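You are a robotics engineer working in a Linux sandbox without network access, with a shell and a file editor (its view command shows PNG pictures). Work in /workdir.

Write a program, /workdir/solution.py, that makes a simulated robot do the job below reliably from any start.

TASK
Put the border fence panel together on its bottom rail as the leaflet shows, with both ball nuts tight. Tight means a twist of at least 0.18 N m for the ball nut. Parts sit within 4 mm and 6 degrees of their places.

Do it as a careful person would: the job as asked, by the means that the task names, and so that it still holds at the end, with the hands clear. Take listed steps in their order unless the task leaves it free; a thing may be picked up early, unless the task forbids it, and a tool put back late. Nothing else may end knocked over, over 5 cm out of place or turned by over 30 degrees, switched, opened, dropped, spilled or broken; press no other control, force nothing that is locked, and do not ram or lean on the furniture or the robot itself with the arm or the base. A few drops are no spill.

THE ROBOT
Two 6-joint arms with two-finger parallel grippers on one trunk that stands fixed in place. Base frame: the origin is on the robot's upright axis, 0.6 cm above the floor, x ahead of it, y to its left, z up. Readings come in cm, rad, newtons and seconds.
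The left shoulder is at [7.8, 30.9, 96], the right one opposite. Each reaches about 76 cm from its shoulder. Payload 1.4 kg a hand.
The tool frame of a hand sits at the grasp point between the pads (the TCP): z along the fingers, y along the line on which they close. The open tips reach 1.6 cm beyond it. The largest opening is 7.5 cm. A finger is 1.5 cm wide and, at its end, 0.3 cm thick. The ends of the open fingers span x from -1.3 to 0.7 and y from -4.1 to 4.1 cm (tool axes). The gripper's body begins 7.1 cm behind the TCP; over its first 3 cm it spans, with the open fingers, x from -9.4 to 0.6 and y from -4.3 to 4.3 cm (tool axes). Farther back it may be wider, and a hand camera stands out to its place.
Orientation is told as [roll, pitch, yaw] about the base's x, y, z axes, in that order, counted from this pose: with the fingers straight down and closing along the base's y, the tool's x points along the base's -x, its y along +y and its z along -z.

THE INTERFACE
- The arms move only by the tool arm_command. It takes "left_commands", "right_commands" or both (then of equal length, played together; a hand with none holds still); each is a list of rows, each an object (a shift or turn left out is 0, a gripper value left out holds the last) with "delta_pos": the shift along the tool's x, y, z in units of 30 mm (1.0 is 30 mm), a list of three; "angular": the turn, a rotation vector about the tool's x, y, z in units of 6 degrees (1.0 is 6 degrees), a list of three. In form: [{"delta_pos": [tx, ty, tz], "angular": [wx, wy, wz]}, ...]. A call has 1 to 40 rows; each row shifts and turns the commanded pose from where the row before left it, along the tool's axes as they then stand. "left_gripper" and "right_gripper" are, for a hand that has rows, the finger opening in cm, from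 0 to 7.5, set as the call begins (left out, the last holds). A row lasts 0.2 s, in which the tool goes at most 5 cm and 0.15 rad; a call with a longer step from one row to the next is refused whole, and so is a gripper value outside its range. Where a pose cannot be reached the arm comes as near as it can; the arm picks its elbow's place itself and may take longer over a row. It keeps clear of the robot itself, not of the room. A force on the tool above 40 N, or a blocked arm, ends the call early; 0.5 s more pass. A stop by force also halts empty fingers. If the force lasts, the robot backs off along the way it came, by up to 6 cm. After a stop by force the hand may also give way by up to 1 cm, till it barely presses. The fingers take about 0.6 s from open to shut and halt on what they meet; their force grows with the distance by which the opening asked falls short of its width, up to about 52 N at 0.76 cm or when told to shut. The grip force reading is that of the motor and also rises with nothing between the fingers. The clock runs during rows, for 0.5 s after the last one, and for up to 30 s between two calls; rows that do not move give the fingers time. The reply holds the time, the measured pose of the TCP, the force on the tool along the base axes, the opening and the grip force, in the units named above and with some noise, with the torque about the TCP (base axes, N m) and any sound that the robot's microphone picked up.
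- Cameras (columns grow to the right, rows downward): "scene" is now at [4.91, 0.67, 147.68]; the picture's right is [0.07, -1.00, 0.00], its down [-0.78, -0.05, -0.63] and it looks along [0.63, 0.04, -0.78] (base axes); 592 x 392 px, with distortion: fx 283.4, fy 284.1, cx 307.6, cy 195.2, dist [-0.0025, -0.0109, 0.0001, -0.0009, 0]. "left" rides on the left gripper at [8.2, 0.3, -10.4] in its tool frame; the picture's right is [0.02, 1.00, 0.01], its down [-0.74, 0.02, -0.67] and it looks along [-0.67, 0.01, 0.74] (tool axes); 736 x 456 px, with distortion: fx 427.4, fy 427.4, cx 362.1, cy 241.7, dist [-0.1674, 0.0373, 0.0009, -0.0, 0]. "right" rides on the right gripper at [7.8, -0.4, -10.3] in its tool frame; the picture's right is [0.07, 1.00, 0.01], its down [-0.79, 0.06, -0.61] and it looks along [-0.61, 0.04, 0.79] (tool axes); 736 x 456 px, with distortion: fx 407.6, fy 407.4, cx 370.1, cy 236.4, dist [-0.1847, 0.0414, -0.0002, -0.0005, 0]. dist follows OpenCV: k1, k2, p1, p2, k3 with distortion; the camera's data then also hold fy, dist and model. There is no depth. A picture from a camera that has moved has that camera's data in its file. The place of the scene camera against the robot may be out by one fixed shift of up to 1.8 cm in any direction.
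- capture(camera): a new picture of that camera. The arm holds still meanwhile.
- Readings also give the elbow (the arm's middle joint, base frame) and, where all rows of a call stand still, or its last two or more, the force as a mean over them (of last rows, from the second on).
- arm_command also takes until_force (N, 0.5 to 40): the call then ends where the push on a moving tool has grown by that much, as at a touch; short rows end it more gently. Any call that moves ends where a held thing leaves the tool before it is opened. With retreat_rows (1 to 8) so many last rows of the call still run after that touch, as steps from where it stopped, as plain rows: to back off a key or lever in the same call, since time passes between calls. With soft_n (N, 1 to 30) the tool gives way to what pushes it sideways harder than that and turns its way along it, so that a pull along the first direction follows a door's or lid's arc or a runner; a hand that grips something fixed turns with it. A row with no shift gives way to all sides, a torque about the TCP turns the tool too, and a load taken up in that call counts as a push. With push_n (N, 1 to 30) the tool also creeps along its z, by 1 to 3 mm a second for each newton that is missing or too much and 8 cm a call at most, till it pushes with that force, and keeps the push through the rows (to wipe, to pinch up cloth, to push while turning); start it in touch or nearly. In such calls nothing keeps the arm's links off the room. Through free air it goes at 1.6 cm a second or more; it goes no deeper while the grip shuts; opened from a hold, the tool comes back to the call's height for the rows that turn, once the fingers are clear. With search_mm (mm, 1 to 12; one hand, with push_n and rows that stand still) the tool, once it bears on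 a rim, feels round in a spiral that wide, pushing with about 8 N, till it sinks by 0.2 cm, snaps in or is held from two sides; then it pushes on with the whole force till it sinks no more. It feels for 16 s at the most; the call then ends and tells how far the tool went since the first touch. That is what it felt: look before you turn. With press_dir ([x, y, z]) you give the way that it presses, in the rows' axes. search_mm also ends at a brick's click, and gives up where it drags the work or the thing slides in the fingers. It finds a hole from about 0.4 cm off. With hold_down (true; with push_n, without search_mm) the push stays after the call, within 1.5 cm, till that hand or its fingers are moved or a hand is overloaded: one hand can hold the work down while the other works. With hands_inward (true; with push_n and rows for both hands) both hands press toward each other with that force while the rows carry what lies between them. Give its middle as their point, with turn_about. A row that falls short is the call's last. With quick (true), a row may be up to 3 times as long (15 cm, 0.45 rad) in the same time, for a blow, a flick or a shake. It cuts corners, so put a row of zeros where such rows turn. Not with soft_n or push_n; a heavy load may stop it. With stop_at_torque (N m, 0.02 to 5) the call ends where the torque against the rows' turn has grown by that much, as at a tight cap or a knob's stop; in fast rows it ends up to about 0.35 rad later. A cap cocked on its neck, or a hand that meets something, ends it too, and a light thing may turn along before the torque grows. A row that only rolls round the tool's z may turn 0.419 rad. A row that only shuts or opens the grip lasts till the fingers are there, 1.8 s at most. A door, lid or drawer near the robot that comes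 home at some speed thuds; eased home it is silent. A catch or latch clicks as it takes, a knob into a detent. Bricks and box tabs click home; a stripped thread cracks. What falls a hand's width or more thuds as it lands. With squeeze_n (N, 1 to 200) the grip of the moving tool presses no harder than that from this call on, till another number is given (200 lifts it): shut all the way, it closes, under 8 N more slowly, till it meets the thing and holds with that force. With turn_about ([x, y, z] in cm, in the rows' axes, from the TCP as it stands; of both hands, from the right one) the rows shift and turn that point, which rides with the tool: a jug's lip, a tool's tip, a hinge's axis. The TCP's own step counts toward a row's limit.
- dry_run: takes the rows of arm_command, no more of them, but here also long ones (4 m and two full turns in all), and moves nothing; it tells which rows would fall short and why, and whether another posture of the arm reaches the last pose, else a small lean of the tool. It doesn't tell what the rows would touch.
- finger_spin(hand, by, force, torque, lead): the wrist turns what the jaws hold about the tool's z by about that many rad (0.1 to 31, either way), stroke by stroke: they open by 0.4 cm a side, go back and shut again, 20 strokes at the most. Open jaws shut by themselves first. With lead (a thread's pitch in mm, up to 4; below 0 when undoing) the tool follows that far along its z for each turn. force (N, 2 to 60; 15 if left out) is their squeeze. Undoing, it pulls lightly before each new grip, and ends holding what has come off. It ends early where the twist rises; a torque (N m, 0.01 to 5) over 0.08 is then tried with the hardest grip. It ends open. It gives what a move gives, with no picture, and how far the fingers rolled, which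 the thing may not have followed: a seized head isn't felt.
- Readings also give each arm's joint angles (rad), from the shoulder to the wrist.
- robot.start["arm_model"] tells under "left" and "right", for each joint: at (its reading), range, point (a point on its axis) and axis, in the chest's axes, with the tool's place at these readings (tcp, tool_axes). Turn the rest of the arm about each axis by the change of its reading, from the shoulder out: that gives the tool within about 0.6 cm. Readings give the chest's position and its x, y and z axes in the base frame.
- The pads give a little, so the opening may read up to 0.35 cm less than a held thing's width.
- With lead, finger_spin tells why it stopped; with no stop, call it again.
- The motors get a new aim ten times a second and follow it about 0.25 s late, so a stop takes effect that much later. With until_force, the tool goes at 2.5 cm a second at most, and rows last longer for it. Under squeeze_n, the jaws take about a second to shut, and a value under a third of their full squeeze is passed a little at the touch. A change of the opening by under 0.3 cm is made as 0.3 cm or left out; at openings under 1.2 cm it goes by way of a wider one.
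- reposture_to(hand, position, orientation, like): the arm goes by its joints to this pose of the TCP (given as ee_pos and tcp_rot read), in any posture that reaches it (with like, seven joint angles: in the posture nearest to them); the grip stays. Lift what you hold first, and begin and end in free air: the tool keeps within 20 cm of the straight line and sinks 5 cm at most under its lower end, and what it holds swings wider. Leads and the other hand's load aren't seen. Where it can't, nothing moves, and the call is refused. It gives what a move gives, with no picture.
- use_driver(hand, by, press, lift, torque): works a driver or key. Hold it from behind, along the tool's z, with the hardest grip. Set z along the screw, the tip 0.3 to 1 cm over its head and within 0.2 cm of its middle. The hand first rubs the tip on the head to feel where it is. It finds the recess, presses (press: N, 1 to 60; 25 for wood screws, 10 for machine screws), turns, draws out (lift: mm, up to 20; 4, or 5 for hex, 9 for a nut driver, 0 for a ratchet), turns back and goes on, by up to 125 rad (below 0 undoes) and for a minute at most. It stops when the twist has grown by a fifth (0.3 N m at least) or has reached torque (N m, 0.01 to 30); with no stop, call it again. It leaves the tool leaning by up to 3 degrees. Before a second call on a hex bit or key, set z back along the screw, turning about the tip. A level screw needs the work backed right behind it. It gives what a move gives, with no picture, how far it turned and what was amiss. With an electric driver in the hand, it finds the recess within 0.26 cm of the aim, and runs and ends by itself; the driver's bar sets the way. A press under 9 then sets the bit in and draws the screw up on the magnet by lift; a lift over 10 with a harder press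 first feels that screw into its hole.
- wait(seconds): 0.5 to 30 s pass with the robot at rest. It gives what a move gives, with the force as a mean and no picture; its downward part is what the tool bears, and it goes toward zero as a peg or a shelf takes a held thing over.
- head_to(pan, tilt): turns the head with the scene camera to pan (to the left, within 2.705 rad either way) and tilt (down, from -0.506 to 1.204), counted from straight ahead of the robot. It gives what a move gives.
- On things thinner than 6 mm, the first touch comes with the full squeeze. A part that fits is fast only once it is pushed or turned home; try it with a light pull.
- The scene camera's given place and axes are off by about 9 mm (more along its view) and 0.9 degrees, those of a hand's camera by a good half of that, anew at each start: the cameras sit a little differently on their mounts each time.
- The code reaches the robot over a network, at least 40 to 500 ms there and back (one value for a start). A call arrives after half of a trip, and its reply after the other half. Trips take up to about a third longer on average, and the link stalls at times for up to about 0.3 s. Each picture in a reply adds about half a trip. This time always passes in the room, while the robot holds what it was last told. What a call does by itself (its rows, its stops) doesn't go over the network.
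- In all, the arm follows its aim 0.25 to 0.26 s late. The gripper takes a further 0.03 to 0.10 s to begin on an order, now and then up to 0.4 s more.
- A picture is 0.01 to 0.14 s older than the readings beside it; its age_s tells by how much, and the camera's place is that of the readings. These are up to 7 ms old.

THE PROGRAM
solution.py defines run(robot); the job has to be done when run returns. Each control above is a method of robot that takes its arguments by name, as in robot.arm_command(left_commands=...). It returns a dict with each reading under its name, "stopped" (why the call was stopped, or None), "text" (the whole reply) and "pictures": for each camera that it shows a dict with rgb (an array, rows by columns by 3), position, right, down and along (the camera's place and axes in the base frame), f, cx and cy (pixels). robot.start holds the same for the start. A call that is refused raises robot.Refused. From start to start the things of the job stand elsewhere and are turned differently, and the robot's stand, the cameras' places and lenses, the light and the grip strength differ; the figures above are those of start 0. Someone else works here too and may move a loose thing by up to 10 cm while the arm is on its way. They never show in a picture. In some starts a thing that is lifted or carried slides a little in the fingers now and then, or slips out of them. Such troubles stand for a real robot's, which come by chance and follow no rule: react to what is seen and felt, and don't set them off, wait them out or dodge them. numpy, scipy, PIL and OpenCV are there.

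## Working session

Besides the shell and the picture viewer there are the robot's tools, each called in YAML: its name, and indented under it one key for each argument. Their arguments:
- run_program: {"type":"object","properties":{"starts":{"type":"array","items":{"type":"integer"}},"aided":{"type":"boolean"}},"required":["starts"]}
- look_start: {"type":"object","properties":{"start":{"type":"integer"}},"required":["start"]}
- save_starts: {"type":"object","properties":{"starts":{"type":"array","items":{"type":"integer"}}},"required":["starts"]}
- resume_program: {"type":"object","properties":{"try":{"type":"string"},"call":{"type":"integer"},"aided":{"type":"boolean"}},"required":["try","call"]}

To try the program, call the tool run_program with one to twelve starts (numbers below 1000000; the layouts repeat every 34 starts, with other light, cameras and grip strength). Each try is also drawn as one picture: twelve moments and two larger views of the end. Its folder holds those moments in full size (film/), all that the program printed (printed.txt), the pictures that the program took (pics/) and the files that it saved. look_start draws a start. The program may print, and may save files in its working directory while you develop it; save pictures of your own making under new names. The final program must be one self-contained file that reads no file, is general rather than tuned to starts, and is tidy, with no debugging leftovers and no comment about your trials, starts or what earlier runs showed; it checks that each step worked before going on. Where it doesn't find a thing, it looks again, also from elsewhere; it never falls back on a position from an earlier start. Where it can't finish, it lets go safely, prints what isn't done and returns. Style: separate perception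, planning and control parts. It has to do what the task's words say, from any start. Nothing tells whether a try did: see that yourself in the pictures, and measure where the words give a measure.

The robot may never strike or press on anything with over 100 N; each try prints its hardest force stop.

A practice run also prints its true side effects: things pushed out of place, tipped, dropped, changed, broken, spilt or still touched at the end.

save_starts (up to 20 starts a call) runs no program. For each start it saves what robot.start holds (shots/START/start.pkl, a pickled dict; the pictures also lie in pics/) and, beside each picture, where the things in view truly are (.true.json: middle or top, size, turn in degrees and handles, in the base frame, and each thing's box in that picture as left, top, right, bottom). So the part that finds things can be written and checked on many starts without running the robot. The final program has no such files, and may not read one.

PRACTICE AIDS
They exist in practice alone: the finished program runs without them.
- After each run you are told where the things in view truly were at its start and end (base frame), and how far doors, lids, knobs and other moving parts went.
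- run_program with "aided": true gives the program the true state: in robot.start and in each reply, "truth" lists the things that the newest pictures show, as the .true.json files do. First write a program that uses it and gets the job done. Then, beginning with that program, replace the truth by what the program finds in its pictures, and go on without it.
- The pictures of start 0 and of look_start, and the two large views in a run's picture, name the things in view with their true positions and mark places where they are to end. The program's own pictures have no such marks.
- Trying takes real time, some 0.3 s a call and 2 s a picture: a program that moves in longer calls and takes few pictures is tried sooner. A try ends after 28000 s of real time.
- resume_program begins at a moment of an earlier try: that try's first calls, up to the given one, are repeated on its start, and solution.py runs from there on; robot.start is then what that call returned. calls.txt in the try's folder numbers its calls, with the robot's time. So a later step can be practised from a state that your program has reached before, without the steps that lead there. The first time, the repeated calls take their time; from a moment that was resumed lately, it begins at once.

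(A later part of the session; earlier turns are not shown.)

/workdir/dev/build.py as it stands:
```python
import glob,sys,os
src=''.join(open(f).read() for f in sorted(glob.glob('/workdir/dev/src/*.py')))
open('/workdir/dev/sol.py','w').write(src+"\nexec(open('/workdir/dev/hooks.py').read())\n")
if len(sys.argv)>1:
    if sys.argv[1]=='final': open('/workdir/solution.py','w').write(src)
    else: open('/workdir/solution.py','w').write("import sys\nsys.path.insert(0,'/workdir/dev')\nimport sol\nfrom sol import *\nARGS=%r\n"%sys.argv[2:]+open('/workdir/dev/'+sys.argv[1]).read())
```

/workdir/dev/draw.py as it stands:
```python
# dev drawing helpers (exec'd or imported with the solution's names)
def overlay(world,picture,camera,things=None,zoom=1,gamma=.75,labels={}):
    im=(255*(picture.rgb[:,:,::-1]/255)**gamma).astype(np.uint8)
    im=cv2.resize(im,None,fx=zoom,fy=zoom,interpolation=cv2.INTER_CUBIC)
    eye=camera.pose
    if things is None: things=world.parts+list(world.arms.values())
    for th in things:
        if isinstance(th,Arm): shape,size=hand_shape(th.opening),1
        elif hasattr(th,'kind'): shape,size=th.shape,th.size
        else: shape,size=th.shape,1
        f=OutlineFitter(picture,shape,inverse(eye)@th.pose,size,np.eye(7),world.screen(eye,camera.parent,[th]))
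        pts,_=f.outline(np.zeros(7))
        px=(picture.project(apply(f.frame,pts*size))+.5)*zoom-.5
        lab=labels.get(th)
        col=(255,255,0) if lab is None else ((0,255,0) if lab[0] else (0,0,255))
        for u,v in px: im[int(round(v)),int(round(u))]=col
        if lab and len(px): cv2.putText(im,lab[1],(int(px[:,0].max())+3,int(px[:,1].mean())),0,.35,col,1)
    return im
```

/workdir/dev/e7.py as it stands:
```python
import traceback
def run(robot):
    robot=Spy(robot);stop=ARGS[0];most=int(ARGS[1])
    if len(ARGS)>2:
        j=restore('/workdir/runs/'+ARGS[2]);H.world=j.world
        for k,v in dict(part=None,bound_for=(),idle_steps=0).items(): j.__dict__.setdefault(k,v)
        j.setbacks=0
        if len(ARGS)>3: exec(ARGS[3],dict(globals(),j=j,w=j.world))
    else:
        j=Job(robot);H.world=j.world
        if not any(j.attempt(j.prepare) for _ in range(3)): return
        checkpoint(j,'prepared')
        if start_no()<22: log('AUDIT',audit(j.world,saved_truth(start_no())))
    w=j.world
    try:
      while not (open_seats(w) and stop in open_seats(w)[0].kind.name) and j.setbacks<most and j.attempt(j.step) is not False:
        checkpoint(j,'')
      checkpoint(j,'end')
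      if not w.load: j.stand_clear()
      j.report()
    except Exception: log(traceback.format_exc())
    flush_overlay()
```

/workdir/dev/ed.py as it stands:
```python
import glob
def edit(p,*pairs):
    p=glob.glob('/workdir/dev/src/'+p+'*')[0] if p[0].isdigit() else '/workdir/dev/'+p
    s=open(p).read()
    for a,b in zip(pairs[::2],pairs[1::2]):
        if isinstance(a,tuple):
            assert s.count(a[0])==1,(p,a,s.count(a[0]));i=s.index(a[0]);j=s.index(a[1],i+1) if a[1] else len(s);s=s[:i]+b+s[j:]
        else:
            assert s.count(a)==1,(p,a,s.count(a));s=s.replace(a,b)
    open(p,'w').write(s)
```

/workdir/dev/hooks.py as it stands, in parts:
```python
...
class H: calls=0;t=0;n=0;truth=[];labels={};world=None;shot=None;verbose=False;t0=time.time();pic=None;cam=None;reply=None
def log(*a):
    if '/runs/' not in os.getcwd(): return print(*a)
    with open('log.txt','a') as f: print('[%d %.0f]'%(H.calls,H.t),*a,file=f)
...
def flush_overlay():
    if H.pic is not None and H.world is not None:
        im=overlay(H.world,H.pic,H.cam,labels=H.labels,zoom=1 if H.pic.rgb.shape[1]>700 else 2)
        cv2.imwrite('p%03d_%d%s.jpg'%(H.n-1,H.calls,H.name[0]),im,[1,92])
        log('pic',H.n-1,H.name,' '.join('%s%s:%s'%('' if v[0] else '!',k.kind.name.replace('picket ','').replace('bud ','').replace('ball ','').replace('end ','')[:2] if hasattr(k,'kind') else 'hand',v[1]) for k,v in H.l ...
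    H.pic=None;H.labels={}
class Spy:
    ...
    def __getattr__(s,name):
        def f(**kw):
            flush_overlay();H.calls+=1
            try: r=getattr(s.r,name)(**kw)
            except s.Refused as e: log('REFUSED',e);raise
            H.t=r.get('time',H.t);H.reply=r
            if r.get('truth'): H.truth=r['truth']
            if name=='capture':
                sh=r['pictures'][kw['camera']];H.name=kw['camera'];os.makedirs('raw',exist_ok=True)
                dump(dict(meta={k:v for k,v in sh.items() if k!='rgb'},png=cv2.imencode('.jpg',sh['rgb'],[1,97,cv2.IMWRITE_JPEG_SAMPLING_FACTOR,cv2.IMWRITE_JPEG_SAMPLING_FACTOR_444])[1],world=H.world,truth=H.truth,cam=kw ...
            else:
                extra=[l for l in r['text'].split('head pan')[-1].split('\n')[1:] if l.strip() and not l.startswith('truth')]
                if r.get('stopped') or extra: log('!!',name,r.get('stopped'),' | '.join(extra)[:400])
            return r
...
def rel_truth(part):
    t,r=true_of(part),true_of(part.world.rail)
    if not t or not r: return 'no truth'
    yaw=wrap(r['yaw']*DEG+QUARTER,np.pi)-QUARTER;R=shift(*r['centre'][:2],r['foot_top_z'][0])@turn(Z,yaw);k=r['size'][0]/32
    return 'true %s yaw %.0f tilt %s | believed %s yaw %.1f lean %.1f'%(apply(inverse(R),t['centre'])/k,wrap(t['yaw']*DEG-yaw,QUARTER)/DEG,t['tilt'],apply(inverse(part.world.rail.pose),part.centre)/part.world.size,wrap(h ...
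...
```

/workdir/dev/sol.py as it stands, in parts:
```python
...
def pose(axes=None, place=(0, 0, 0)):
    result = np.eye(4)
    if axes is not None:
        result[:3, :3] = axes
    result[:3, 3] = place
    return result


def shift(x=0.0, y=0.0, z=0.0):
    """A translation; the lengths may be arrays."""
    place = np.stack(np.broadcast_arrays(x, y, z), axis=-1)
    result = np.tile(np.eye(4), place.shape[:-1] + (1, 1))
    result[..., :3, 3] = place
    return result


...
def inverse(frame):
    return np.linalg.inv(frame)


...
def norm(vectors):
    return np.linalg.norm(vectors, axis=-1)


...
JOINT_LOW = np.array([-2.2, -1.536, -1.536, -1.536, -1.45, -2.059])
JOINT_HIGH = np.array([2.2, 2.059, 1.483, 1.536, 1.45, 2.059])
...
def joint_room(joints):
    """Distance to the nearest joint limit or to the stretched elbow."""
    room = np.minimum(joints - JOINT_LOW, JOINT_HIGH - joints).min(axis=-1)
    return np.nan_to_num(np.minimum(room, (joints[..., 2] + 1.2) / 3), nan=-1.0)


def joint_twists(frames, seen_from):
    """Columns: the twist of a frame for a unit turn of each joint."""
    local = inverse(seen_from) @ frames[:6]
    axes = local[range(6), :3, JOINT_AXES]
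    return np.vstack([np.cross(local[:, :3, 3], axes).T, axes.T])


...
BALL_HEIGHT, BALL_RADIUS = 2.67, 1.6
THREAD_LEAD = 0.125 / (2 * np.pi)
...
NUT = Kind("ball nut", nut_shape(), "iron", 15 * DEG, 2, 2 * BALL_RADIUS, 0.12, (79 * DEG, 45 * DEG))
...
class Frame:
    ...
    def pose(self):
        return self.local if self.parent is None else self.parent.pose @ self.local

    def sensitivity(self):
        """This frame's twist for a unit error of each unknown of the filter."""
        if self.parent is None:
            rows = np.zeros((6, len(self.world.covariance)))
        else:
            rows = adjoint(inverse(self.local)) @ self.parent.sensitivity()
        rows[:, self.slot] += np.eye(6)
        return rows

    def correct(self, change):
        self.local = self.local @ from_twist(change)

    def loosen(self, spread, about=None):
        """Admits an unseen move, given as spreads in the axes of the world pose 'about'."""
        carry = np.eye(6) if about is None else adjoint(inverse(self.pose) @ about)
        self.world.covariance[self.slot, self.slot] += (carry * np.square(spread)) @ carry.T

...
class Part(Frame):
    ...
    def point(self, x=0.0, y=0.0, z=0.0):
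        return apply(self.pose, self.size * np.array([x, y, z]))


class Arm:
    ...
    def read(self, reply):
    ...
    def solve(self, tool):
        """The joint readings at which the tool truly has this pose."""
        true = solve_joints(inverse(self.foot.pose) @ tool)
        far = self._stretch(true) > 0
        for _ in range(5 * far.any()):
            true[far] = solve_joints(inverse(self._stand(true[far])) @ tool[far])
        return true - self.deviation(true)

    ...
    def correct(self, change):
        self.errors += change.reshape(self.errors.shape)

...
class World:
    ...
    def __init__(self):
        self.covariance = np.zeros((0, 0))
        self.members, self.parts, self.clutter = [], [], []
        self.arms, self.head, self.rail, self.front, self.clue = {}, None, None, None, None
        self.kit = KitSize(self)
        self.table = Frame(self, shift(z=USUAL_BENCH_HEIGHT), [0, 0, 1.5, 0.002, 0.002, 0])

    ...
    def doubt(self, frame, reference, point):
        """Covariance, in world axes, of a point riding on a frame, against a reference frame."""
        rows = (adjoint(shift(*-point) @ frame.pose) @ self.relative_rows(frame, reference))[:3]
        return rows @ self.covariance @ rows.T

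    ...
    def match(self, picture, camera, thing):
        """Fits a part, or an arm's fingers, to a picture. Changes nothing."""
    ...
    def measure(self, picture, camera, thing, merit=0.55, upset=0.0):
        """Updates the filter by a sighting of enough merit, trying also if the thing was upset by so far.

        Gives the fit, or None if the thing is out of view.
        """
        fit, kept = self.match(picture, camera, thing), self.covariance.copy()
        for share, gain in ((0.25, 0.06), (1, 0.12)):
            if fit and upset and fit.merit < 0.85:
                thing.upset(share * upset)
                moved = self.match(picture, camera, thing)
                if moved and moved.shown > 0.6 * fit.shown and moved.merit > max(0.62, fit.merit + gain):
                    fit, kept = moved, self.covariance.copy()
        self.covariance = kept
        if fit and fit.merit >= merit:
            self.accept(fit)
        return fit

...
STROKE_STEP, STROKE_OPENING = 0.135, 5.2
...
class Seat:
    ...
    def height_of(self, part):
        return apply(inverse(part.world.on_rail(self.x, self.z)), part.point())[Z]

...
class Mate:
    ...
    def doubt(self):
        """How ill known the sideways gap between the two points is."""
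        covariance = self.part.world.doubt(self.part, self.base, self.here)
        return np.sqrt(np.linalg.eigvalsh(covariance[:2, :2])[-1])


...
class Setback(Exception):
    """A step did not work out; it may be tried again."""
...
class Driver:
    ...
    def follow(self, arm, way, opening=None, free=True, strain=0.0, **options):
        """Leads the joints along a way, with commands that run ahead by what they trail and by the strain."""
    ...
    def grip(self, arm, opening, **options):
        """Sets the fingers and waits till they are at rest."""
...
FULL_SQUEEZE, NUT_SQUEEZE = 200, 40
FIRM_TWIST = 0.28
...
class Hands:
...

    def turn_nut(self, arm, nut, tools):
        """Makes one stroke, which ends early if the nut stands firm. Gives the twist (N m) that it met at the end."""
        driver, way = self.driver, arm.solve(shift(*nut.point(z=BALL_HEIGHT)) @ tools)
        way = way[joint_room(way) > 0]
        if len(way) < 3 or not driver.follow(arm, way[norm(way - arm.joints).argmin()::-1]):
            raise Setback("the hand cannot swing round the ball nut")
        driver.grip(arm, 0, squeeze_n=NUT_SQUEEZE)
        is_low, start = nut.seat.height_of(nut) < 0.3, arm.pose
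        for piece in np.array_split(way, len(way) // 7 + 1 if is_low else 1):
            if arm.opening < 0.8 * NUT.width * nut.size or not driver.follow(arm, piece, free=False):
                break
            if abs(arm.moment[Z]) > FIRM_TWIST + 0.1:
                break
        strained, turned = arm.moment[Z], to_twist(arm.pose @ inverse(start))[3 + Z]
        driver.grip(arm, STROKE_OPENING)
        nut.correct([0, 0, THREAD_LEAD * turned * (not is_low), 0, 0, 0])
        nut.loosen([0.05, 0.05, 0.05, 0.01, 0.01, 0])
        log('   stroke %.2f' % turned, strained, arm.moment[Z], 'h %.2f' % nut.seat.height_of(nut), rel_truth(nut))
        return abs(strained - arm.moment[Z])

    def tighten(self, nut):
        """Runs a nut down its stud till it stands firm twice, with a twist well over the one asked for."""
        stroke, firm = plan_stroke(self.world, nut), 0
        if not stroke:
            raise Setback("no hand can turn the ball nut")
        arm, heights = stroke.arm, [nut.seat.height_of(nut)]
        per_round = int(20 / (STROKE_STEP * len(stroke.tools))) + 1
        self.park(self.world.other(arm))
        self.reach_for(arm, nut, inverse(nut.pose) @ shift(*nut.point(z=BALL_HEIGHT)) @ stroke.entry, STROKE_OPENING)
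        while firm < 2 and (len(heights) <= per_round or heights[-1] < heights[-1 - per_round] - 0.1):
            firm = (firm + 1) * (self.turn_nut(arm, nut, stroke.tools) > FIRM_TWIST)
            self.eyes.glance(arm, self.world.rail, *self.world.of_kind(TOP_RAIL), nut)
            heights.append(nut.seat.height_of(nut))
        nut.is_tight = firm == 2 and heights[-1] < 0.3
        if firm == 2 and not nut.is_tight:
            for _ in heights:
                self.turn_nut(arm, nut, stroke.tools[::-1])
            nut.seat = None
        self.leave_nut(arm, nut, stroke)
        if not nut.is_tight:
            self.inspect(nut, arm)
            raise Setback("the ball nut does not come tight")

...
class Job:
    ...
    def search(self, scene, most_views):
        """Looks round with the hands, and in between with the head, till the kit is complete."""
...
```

View /workdir/tmp/a.png

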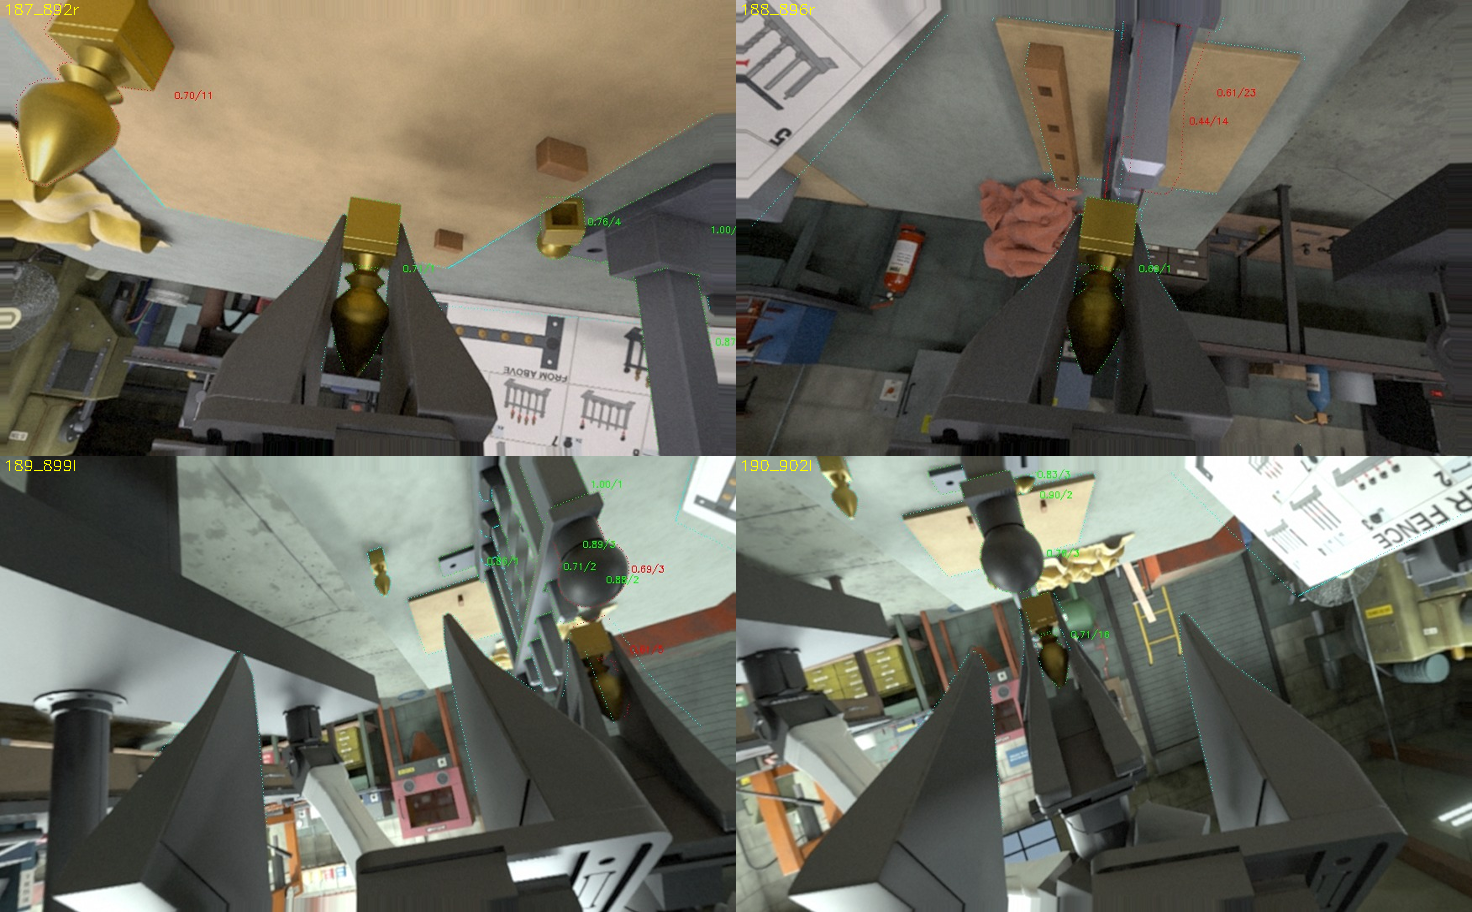

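```bash
cd /workdir/dev; grep -n "joint_room" src/*.py | cut -c1-150; sed -n 1,270p src/20_outline.py
```

```text
src/10_model.py:163:def joint_room(joints):
src/50_plan.py:89:        self.least_room = min(0.03, joint_room(self.ends).min() - 0.001)
src/50_plan.py:95:        good = joint_room(joints) >= self.least_room
src/52_moves.py:183:            good = (joint_room(joints) > 0.05) & (np.abs(joints[..., 4]) < 1.15)
src/52_moves.py:214:        room = joint_room(joints).min(axis=2) * (lowest > self.world.bench + 2.3)
src/55_views.py:53:    usable = (joint_room(joints) > 0.08) & (np.abs(joints[:, 4]) < 1.15)
src/60_driver.py:137:        if joint_room(way).min() < -0.02:
src/60_driver.py:175:        if joint_room(way).min() < -0.02:
src/70_skills.py:235:            self.driver.follow(arm, way[np.logical_and.accumulate(joint_room(way) > -0.02)], free=False, until_force=8)
src/70_skills.py:275:        way = way[joint_room(way) > 0]


# =============================================================================
# Perception: fitting an outline to a picture
# =============================================================================

EDGE_NOISE = 0.6
OUTLINE_BIAS = 0.25
EDGE_DIRECTIONS = 12


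class Picture:
    """A camera picture with its lens distortion taken out."""
    _maps = {}

    def __init__(self, shot):
        rows, columns = shot["rgb"].shape[:2]
        border = np.array((70, 30) if abs(shot["dist"][0]) > 0.05 else (0, 0))
        self.focal = shot["f"]
        axes = Rotation.from_matrix(np.array([shot["right"], shot["down"], shot["along"]]).T).as_matrix()
        self.told_pose = pose(axes, shot["position"])
        self.centre = border + (shot["cx"], shot["cy"])
        key = (shot["f"], shot["cx"], shot["cy"])
        if key not in self._maps:
            lens = np.array([[shot["f"], 0, shot["cx"]], [0, shot["fy"], shot["cy"]], [0, 0, 1]])
            ideal = np.array([[self.focal, 0, self.centre[0]], [0, self.focal, self.centre[1]], [0, 0, 1]])
            size = (int(columns + 2 * border[0]), int(rows + 2 * border[1]))
            u, v = cv2.initUndistortRectifyMap(lens, np.array(shot["dist"], float), None, ideal, size, cv2.CV_32FC1)
            self._maps[key] = u, v, (u > 3) & (u < columns - 4) & (v > 3) & (v < rows - 4)
        u, v, self.valid = self._maps[key]
        self.rgb = cv2.remap(np.asarray(shot["rgb"], np.float32), u, v, cv2.INTER_CUBIC,
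                             borderMode=cv2.BORDER_REPLICATE).clip(0, 255)

    def project(self, points):
        return self.focal * points[..., :2] / np.maximum(points[..., 2:], 0.5) + self.centre

    def ray(self, pixels):
        plane = (np.asarray(pixels, float) - self.centre) / self.focal
        return unit(np.concatenate([plane, np.ones_like(plane[..., :1])], axis=-1))

    def shows(self, points):
        column, row = np.round(self.project(points)).astype(int).T
        rows, columns = self.valid.shape
        inside = (points[:, 2] > 2) & (row > 2) & (row < rows - 3) & (column > 2) & (column < columns - 3)
        return inside & self.valid[row * inside, column * inside]

    def sample(self, pixels, image=None):
        return cv2.remap(self.rgb if image is None else image, pixels.astype(np.float32), None,
                         cv2.INTER_LINEAR, borderMode=cv2.BORDER_REPLICATE)

    def edge_maps(self, low, high):
        """For a window, how clearly an edge of each direction runs through each pixel."""
        patch = cv2.GaussianBlur(self.rgb[low[1]:high[1], low[0]:high[0]], (0, 0), 1.1)
        dx, dy = cv2.Sobel(patch, -1, 1, 0) / 8, cv2.Sobel(patch, -1, 0, 1) / 8
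        xx, yy, xy = (dx * dx).mean(axis=2), (dy * dy).mean(axis=2), (dx * dy).mean(axis=2)
        strength = np.sqrt(xx + yy)
        ridge = strength / (cv2.dilate(strength, np.ones((3, 3))) + 1e-3)
        strength = ridge ** 2 * np.maximum(strength - 0.5, 0) / (strength + 1.5)
        doubled = np.arctan2(2 * xy, xx - yy)
        angles = np.arange(EDGE_DIRECTIONS, dtype=np.float32) * np.float32(2 * np.pi / EDGE_DIRECTIONS)
        return strength * np.maximum(np.cos(doubled - angles[:, None, None]), 0) ** 2

    def find_edges(self, pixels, normals, reach):
        """Distance along each normal to the likeliest edge, and whether there is one."""
        steps = np.arange(-reach - 1.5, reach + 1.6, 0.5)
        line = pixels[:, None] + normals[:, None] * steps[:, None]
        tangents = normals[:, None, ::-1] * (-1, 1)
        profile = sum(self.sample(line + offset * tangents) for offset in (-1.5, -0.5, 0.5, 1.5)) / 4
        light = (profile / 100) ** 2.2
        slope = light[:, 4:] + light[:, 3:-1] - light[:, 1:-3] - light[:, :-4]
        size = norm(slope)
        contrast = norm(profile[:, 5:-1] - profile[:, 1:-5]) / np.sqrt(3)
        peak = (size[:, 1:-1] >= size[:, 2:]) & (size[:, 1:-1] > size[:, :-2]) & (contrast > 2.5)
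        steps = steps[3:-3]
        darker_inside = np.where(slope[:, 1:-1].sum(axis=2) > 0, 1, 0.7)
        merit = peak * darker_inside * contrast / (contrast + 12) * np.exp(-0.5 * (steps / reach) ** 2)
        best, each = merit.argmax(axis=1), np.arange(len(pixels))
        before, at, after = (size[each, best + k] for k in range(3))
        distance = steps[best] + 0.25 * (before - after) / np.minimum(before - 2 * at + after, -1e-9)
        found = peak[each, best]
        return np.where(found, distance, 0), found * np.clip((contrast[each, best] - 2) / 4, 0, 1)


def slab_crossings(origin, points, slabs, margin=0.0):
    """Where the rays from origin to the points enter and leave each solid; 1 is at the point."""
    speed = ((points - origin) @ SLAB_NORMALS.T)[:, None]
    speed = np.where(np.abs(speed) < 1e-9, 1e-9, speed)
    start = SLAB_NORMALS @ origin
    one, other = (slabs[:, 0] - margin - start) / speed, (slabs[:, 1] + margin - start) / speed
    return np.minimum(one, other).max(axis=2), np.maximum(one, other).min(axis=2)


def emphasis(normals):
    """Weights for outline points by which the few at the ends of a slender thing count for more."""
    leverage = (normals @ np.linalg.inv(normals.T @ normals + np.eye(2)) * normals).sum(axis=1)
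    weights = 1 / len(normals) + 0.3 * leverage
    return weights / weights.sum()


class Screen:
    """What may stand between a camera and the thing it looks at, in the camera's axes."""

    def __init__(self, solids=(), spheres=None):
        self.solids = [(inverse(frame), slabs, margin) for frame, slabs, margin in solids]
        self.spheres = np.zeros((0, 4)) if spheres is None else spheres

    def hides(self, points):
        hidden = np.zeros(len(points), bool)
        for to_local, slabs, margin in self.solids:
            enter, leave = slab_crossings(to_local[:3, 3], apply(to_local, points), slabs, margin)
            hidden |= ((enter < leave) & (enter < 1) & (leave > 0)).any(axis=1)
        centres, radii = self.spheres[:, :3], self.spheres[:, 3]
        along = np.clip(points @ centres.T / (norm(points) ** 2)[:, None], 0, 1)
        return hidden | (norm(along[..., None] * points[:, None] - centres) < radii).any(axis=1)


@dataclass
class Fit:
    """A fitted outline: evidence on [twist, log size] in information form, and its quality."""
    change: np.ndarray
    information: np.ndarray
    pull: np.ndarray
    support: float
    surprise: float
    shown: float
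    rows: np.ndarray = None
    floor: np.ndarray = None

    @property
    def merit(self):
        return self.support - 0.004 * self.surprise


class OutlineFitter:
    """Finds a shape in a picture near a predicted pose, within that pose's covariance."""

    def __init__(self, picture, shape, frame, size, covariance, screen):
        self.picture, self.shape, self.frame, self.size, self.screen = picture, shape, frame, size, screen
        spread, axes = np.linalg.eigh(covariance)
        self.root = axes * np.sqrt(np.maximum(spread, 1e-14))
        self.spacing, self.shown = 4.0, 0.0

    def placed(self, change):
        return self.frame @ from_twist(change), self.size * np.exp(change[6])

    def outline(self, change):
        """Visible outline points in the shape's own axes, and their picture normals."""
        shape, (frame, size) = self.shape, self.placed(change)
        eye = inverse(frame)[:3, 3] / size
        facing = np.einsum("eij,ej->ei", shape.normals, unit(eye - shape.ends[:, 0]))
        edges = np.flatnonzero(np.where(shape.is_rim, facing[:, 0] > 0.25, facing.prod(axis=1) < 0))
        ends = self.picture.project(apply(frame, shape.ends[edges] * size))
        lengths = np.minimum(norm(ends[:, 1] - ends[:, 0]), 900) * np.where(shape.is_rim[edges], 1.5, 1) + 1e-6
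        self.spacing = np.clip(lengths.sum() / 90, 1.2, 4.0)
        marks = np.r_[0, np.cumsum(lengths)]
        stations = np.arange(self.spacing / 2, marks[-1], self.spacing)
        index = np.searchsorted(marks, stations) - 1
        edges, length = edges[index], lengths[index]
        share = 0.5 + ((stations - marks[index]) / length - 0.5) * np.where(length > 6, 1 - 3 / length, 1)
        start, run = shape.ends[edges, 0], shape.ends[edges, 1] - shape.ends[edges, 0]
        points = start + share[:, None] * run
        rim = shape.is_rim[edges]
        outward = np.where(rim[:, None], shape.normals[edges, 1], shape.normals[edges].sum(axis=1))
        plane = unit(np.cross(run, start - eye))
        plane *= np.sign((plane * outward).sum(axis=1))[:, None]
        beside = points + plane * (1.5 * norm(points - eye) / self.picture.focal)[:, None]
        enter, leave = slab_crossings(eye, beside, shape.slabs)
        crossed = (enter < leave) & (np.arange(len(shape.slabs)) != shape.owner[edges, None])
        keep = ~(crossed & ((enter < 1) | ~(rim[:, None] | shape.is_motley))).any(axis=1)
        seen = apply(frame, points * size)
        whole = keep.sum()
        keep &= self.picture.shows(seen)
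        keep[keep] = ~self.screen.hides(seen[keep])
        self.shown = keep.sum() / max(whole, 1)
        return points[keep], unit((plane[keep] @ frame[:3, :3].T)[:, :2])

    def flow(self, change, points):
        """Pixels of the points, and how they move with the whitened unknowns."""
        frame, size = self.placed(change)
        points = points * size
        seen = apply(frame, points)
        lens = np.zeros((len(points), 2, 3))
        lens[:, 0, 0] = lens[:, 1, 1] = 1
        lens[:, :, 2] = -seen[:, :2] / seen[:, 2:]
        slide = (lens * (self.picture.focal / seen[:, 2, None, None])) @ frame[:3, :3]
        rates = np.concatenate([slide, np.cross(points[:, None], slide), slide @ points[..., None]], axis=2)
        return self.picture.project(seen), rates @ self.root

    def coarse_guesses(self, points, normals):
        """Random search over the covariance, on edge maps that get sharper each round."""
        some = np.searchsorted(np.cumsum(emphasis(normals)), np.linspace(0.005, 0.995, min(90, len(points))))
        normals = normals[some]
        pixels, rates = self.flow(np.zeros(7), points[some])
        _, spread, ways = np.linalg.svd(np.einsum("ni,nik->nk", normals, rates), full_matrices=False)
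        spread /= np.sqrt(len(some))
        if spread[0] < 0.8:
            return [np.zeros(7)]
        margin = 4 * norm(rates).max() + 8
        limit = np.array(self.picture.valid.shape[::-1])
        low = np.clip(pixels.min(axis=0) - margin, 0, limit - 8).astype(int)
        high = np.clip(pixels.max(axis=0) + margin, low + 8, limit).astype(int)
        maps = np.pad(self.picture.edge_maps(low, high), ((0, 0), (1, 1), (1, 1)))
        direction = np.round(np.arctan2(normals[:, 1], normals[:, 0]) / np.pi * EDGE_DIRECTIONS).astype(int)
        flat_rates = rates.reshape(-1, 7).T.astype(np.float32)

        def cells(blur):
            return np.prod(np.maximum(1, 3.5 * spread / (blur + 0.7)))

        blur = next((b for b in (0, 1, 2, 3, 4, 6) if cells(b) < 5000), 8)
        random = np.random.default_rng(0)
        guesses = random.normal(0, 1.3, (int(np.clip(4 * cells(blur), 200, 30000)), 7)) * (spread > 0.3 * blur + 0.2)
        while True:
            wide = np.array([cv2.dilate(m, np.ones((2 * blur + 1,) * 2)) for m in maps])
            moved = ((guesses @ ways).astype(np.float32) @ flat_rates).reshape(len(guesses), -1, 2)
            spots = (moved + (pixels - low + 1.5).astype(np.float32)).astype(np.int32)
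            merit = wide[direction % EDGE_DIRECTIONS, spots[..., 1].clip(0, wide.shape[1] - 1),
                         spots[..., 0].clip(0, wide.shape[2] - 1)].mean(axis=1) - 0.003 * norm(guesses) ** 2
            guesses = guesses[np.argsort(-merit)[:100]]
            if blur == 0:
                break
            stir = np.minimum(0.5 * (blur + 0.5) / (spread + 1e-9), 0.7) * (spread > 0.2)
            guesses = np.r_[guesses, np.repeat(guesses, 25, axis=0) + random.normal(0, 1, (2500, 7)) * stir]
            blur //= 2
        distinct = []
        for guess in guesses:
            if all(norm((guess - other) * spread) > 2.5 for other in distinct):
                distinct.append(guess)
        return [guess @ ways for guess in distinct[:3]]

    def refine(self, whitened):
        """Robust Gauss-Newton steps on the distances between outline and picture edges."""
        unknowns = np.r_[whitened, 0]
        for step, reach in enumerate((4, 3, 2.5, 2, 2)):
            change = self.root @ unknowns[:7]
            if step in (0, 2):
                points, normals = self.outline(change)
                if len(points) < 12:
                    return None
            pixels, rates = self.flow(change, points)
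            rates = np.c_[np.einsum("ni,nik->nk", normals, rates), np.full(len(points), OUTLINE_BIAS)]
            distance, trust = self.picture.find_edges(pixels, normals, reach)
            target = distance + rates @ unknowns
            for _ in range(4):
                miss = target - rates @ unknowns
                weight = trust / (1 + (miss / (0.4 * reach)) ** 2) ** 2 * self.spacing / (4 * EDGE_NOISE ** 2)
                information, pull = (rates.T * weight) @ rates, (rates.T * weight) @ target
                unknowns = np.linalg.solve(information + np.eye(8), pull)
        support = emphasis(normals) @ (trust * np.exp(-0.5 * ((target - rates @ unknowns) / 0.7) ** 4))
        via_bias = information[:7, 7] / (information[7, 7] + 1)
        information, pull = information[:7, :7] - np.outer(via_bias, information[7, :7]), pull[:7] - via_bias * pull[7]
        unroot = np.linalg.inv(self.root)
        return Fit(self.root @ unknowns[:7], unroot.T @ information @ unroot, unroot.T @ pull,
                   support, unknowns @ unknowns, self.shown)

    def promise(self):
        """The information on the twist that a picture from here would give."""
        points, normals = self.outline(np.zeros(7))
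        if len(points) < 25:
            return np.zeros((6, 6))
        rates = np.einsum("ni,nik->nk", normals, self.flow(np.zeros(7), points)[1]) @ np.linalg.inv(self.root)
        rates = (rates - rates.mean(axis=0))[:, :6]
        return rates.T @ rates * self.spacing / (8 * EDGE_NOISE ** 2)

    def fit(self):
        """The best fit, or None where too little of the shape is in view."""
        points, normals = self.outline(np.zeros(7))
        if len(points) < 20:
            return None
        fits = [self.refine(guess) for guess in self.coarse_guesses(points, normals)]
        return max(filter(None, fits), key=lambda fit: fit.merit, default=None)
```

```bash
cd /workdir/dev; python3 - <<'E'
from ed import edit
import glob,re
edit('10',('def joint_room(','def joint_twists'),'')
edit('30','''    def sensitivity(self):
        links = self''','''    def joint_room(self, joints):
        """Distance to the stretched elbow or to the nearest limit, which holds for the read and the true angles."""
        offsets = self.errors[0]
        room = np.minimum(joints + offsets.clip(max=0) - JOINT_LOW, JOINT_HIGH - joints - offsets.clip(min=0))
        return np.nan_to_num(np.minimum(room.min(axis=-1), (joints[..., 2] + 1.2) / 3), nan=-1.0)

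    def upset(self, far):
        """Admits that the hand may be off by about so far in this posture."""
        slot = np.arange(self.slot.stop - 6, self.slot.stop)
        self.world.covariance[slot, slot] += (0.008 * far) ** 2

    def sensitivity(self):
        links = self''',
'''                thing.upset(share * upset)
''','''                arms = set(self.arms.values()) & ({thing.parent} ^ {camera.parent})
                thing.upset(share * upset * (0.2 if thing.parent in arms or thing.is_locked else 1))
                for arm in arms:
                    arm.upset(share * upset)
''')
for f,a in (('50_plan','self.arm'),('52_moves','arm'),('55_views','arm'),('60_driver','arm'),('70_skills','arm')):
    p=f'src/{f}.py';s=open(p).read();open(p,'w').write(s.replace('joint_room(',a+'.joint_room('))
edit('70',('    def turn_nut(','    def tighten('),'''    def turn_nut(self, nut, stroke, sense):
        """Makes one stroke, clockwise for a sense of 1, which ends early if the nut stands firm.
        Gives the twist (N m) that it met at the end."""
        driver, arm, turned = self.driver, stroke.arm, 0
        way = arm.solve(shift(*nut.point(z=BALL_HEIGHT)) @ stroke.tools[::sense])
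        way = way[arm.joint_room(way) > 0]
        if len(way) < 3 or not driver.follow(arm, way[norm(way - arm.joints).argmin()::-1]):
            raise Setback("the hand cannot swing round the ball nut")
        driver.grip(arm, 0, squeeze_n=NUT_SQUEEZE)
        for piece in np.array_split(way, len(way) // 7 + 1 if nut.seat.height_of(nut) < 0.35 else 1):
            is_holding = arm.opening > 0.8 * NUT.width * nut.size and driver.follow(arm, piece, free=False)
            if not is_holding or sense * arm.moment[Z] > FIRM_TWIST + 0.1:
                break
            turned += STROKE_STEP * len(piece)
        strained = arm.moment[Z]
        driver.grip(arm, STROKE_OPENING)
        nut.correct([0, 0, -sense * THREAD_LEAD * turned, 0, 0, 0])
        nut.loosen([0.05, 0.05, 0.05, 0.01, 0.01, 0])
        log('   stroke %.2f' % turned, strained, arm.moment[Z], 'h %.2f' % nut.seat.height_of(nut), rel_truth(nut))
        return sense * (strained - arm.moment[Z])

''','self.turn_nut(arm, nut, stroke.tools) >','self.turn_nut(nut, stroke, 1) >','self.turn_nut(arm, nut, stroke.tools[::-1])','self.turn_nut(nut, stroke, -1)')
edit('hooks.py',"        log('pic',H.n-1,H.name,","""        inn=''
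        if H.name!='scene' and H.world.rail and getattr(H,'rel',None) is not None: inn='d%.2f/%.2f'%(norm((inverse(H.world.rail.pose)@H.world.arms[H.name].pose)[:3,3]-H.rel[0]),H.rel[1])
        log('pic',H.n-1,H.name,inn,""",
"os.makedirs('raw',exist_ok=True)\n","""os.makedirs('raw',exist_ok=True);H.rel=None
                if H.name!='scene' and H.world and H.world.rail: a=H.world.arms[H.name];H.rel=(inverse(H.world.rail.pose)@a.pose)[:3,3],np.trace(H.world.doubt(a,H.world.rail,a.pose[:3,3]))**.5
""")
E
cat > S <<'E'
#!/usr/bin/env python3
# S run : one short line per start
import sys,glob,re
for d in sorted(glob.glob('/workdir/runs/'+sys.argv[1]+'*')):
    out=[];dep=0;bad=0;last=''
    for l in open(d+'/log.txt'):
        m=re.match(r'\[(\d+) (\d+)\] +(\S+) ?(.*)',l)
        if not m:
            if 'Error' in l: out.append('\n  '+l.strip()[:150])
            continue
        c,t,k,r=m.groups()
        if k=='AUDIT': out.append('[%s] %s\n '%(c,r[:200]))
        elif k=='depth': dep+=1
        elif k=='settle': bad+=float(r.split()[1])>3
        elif k=='MOVE' and 'open 0.0' in r: out.append('DRAG@'+c)
        elif k=='SETBACK': out.append('<%s %s>'%(c,r[:60].replace('the ','')))
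        elif k=='!!': out.append('<%s !!%s>'%(c,r[12:70]))
        elif k=='CHECKPOINT': last='t=%s %s'%(t,r.split()[-1])
        elif k=='PUT':
            n=r.split();n=n[0][:2] if 'picket'==n[1] else n[1][:2];y=re.search(r'yaw (\S+) tilt (\S+)',r)
            out.append(n+('_' if ' None ' in r else '')+(str(dep) if dep>dict(pl=2,tw=2,to=3).get(n,1) else '')+'!'*bad+('(y%s t%s)'%y.groups() if y and ' None ' not in r and n!='nu' and (abs(float(y[1]))>3 or float(y[2])>2) else ''));dep=bad=0
    print(d.split('/')[-1],' '.join(out),last)
E
chmod +x S; ./S 035; python3 build.py e7.py none 6
```

```text
035_start12 nu3 <969 bud finial does not go in> fi9!! fi fi fi! t=2057 1099s
```

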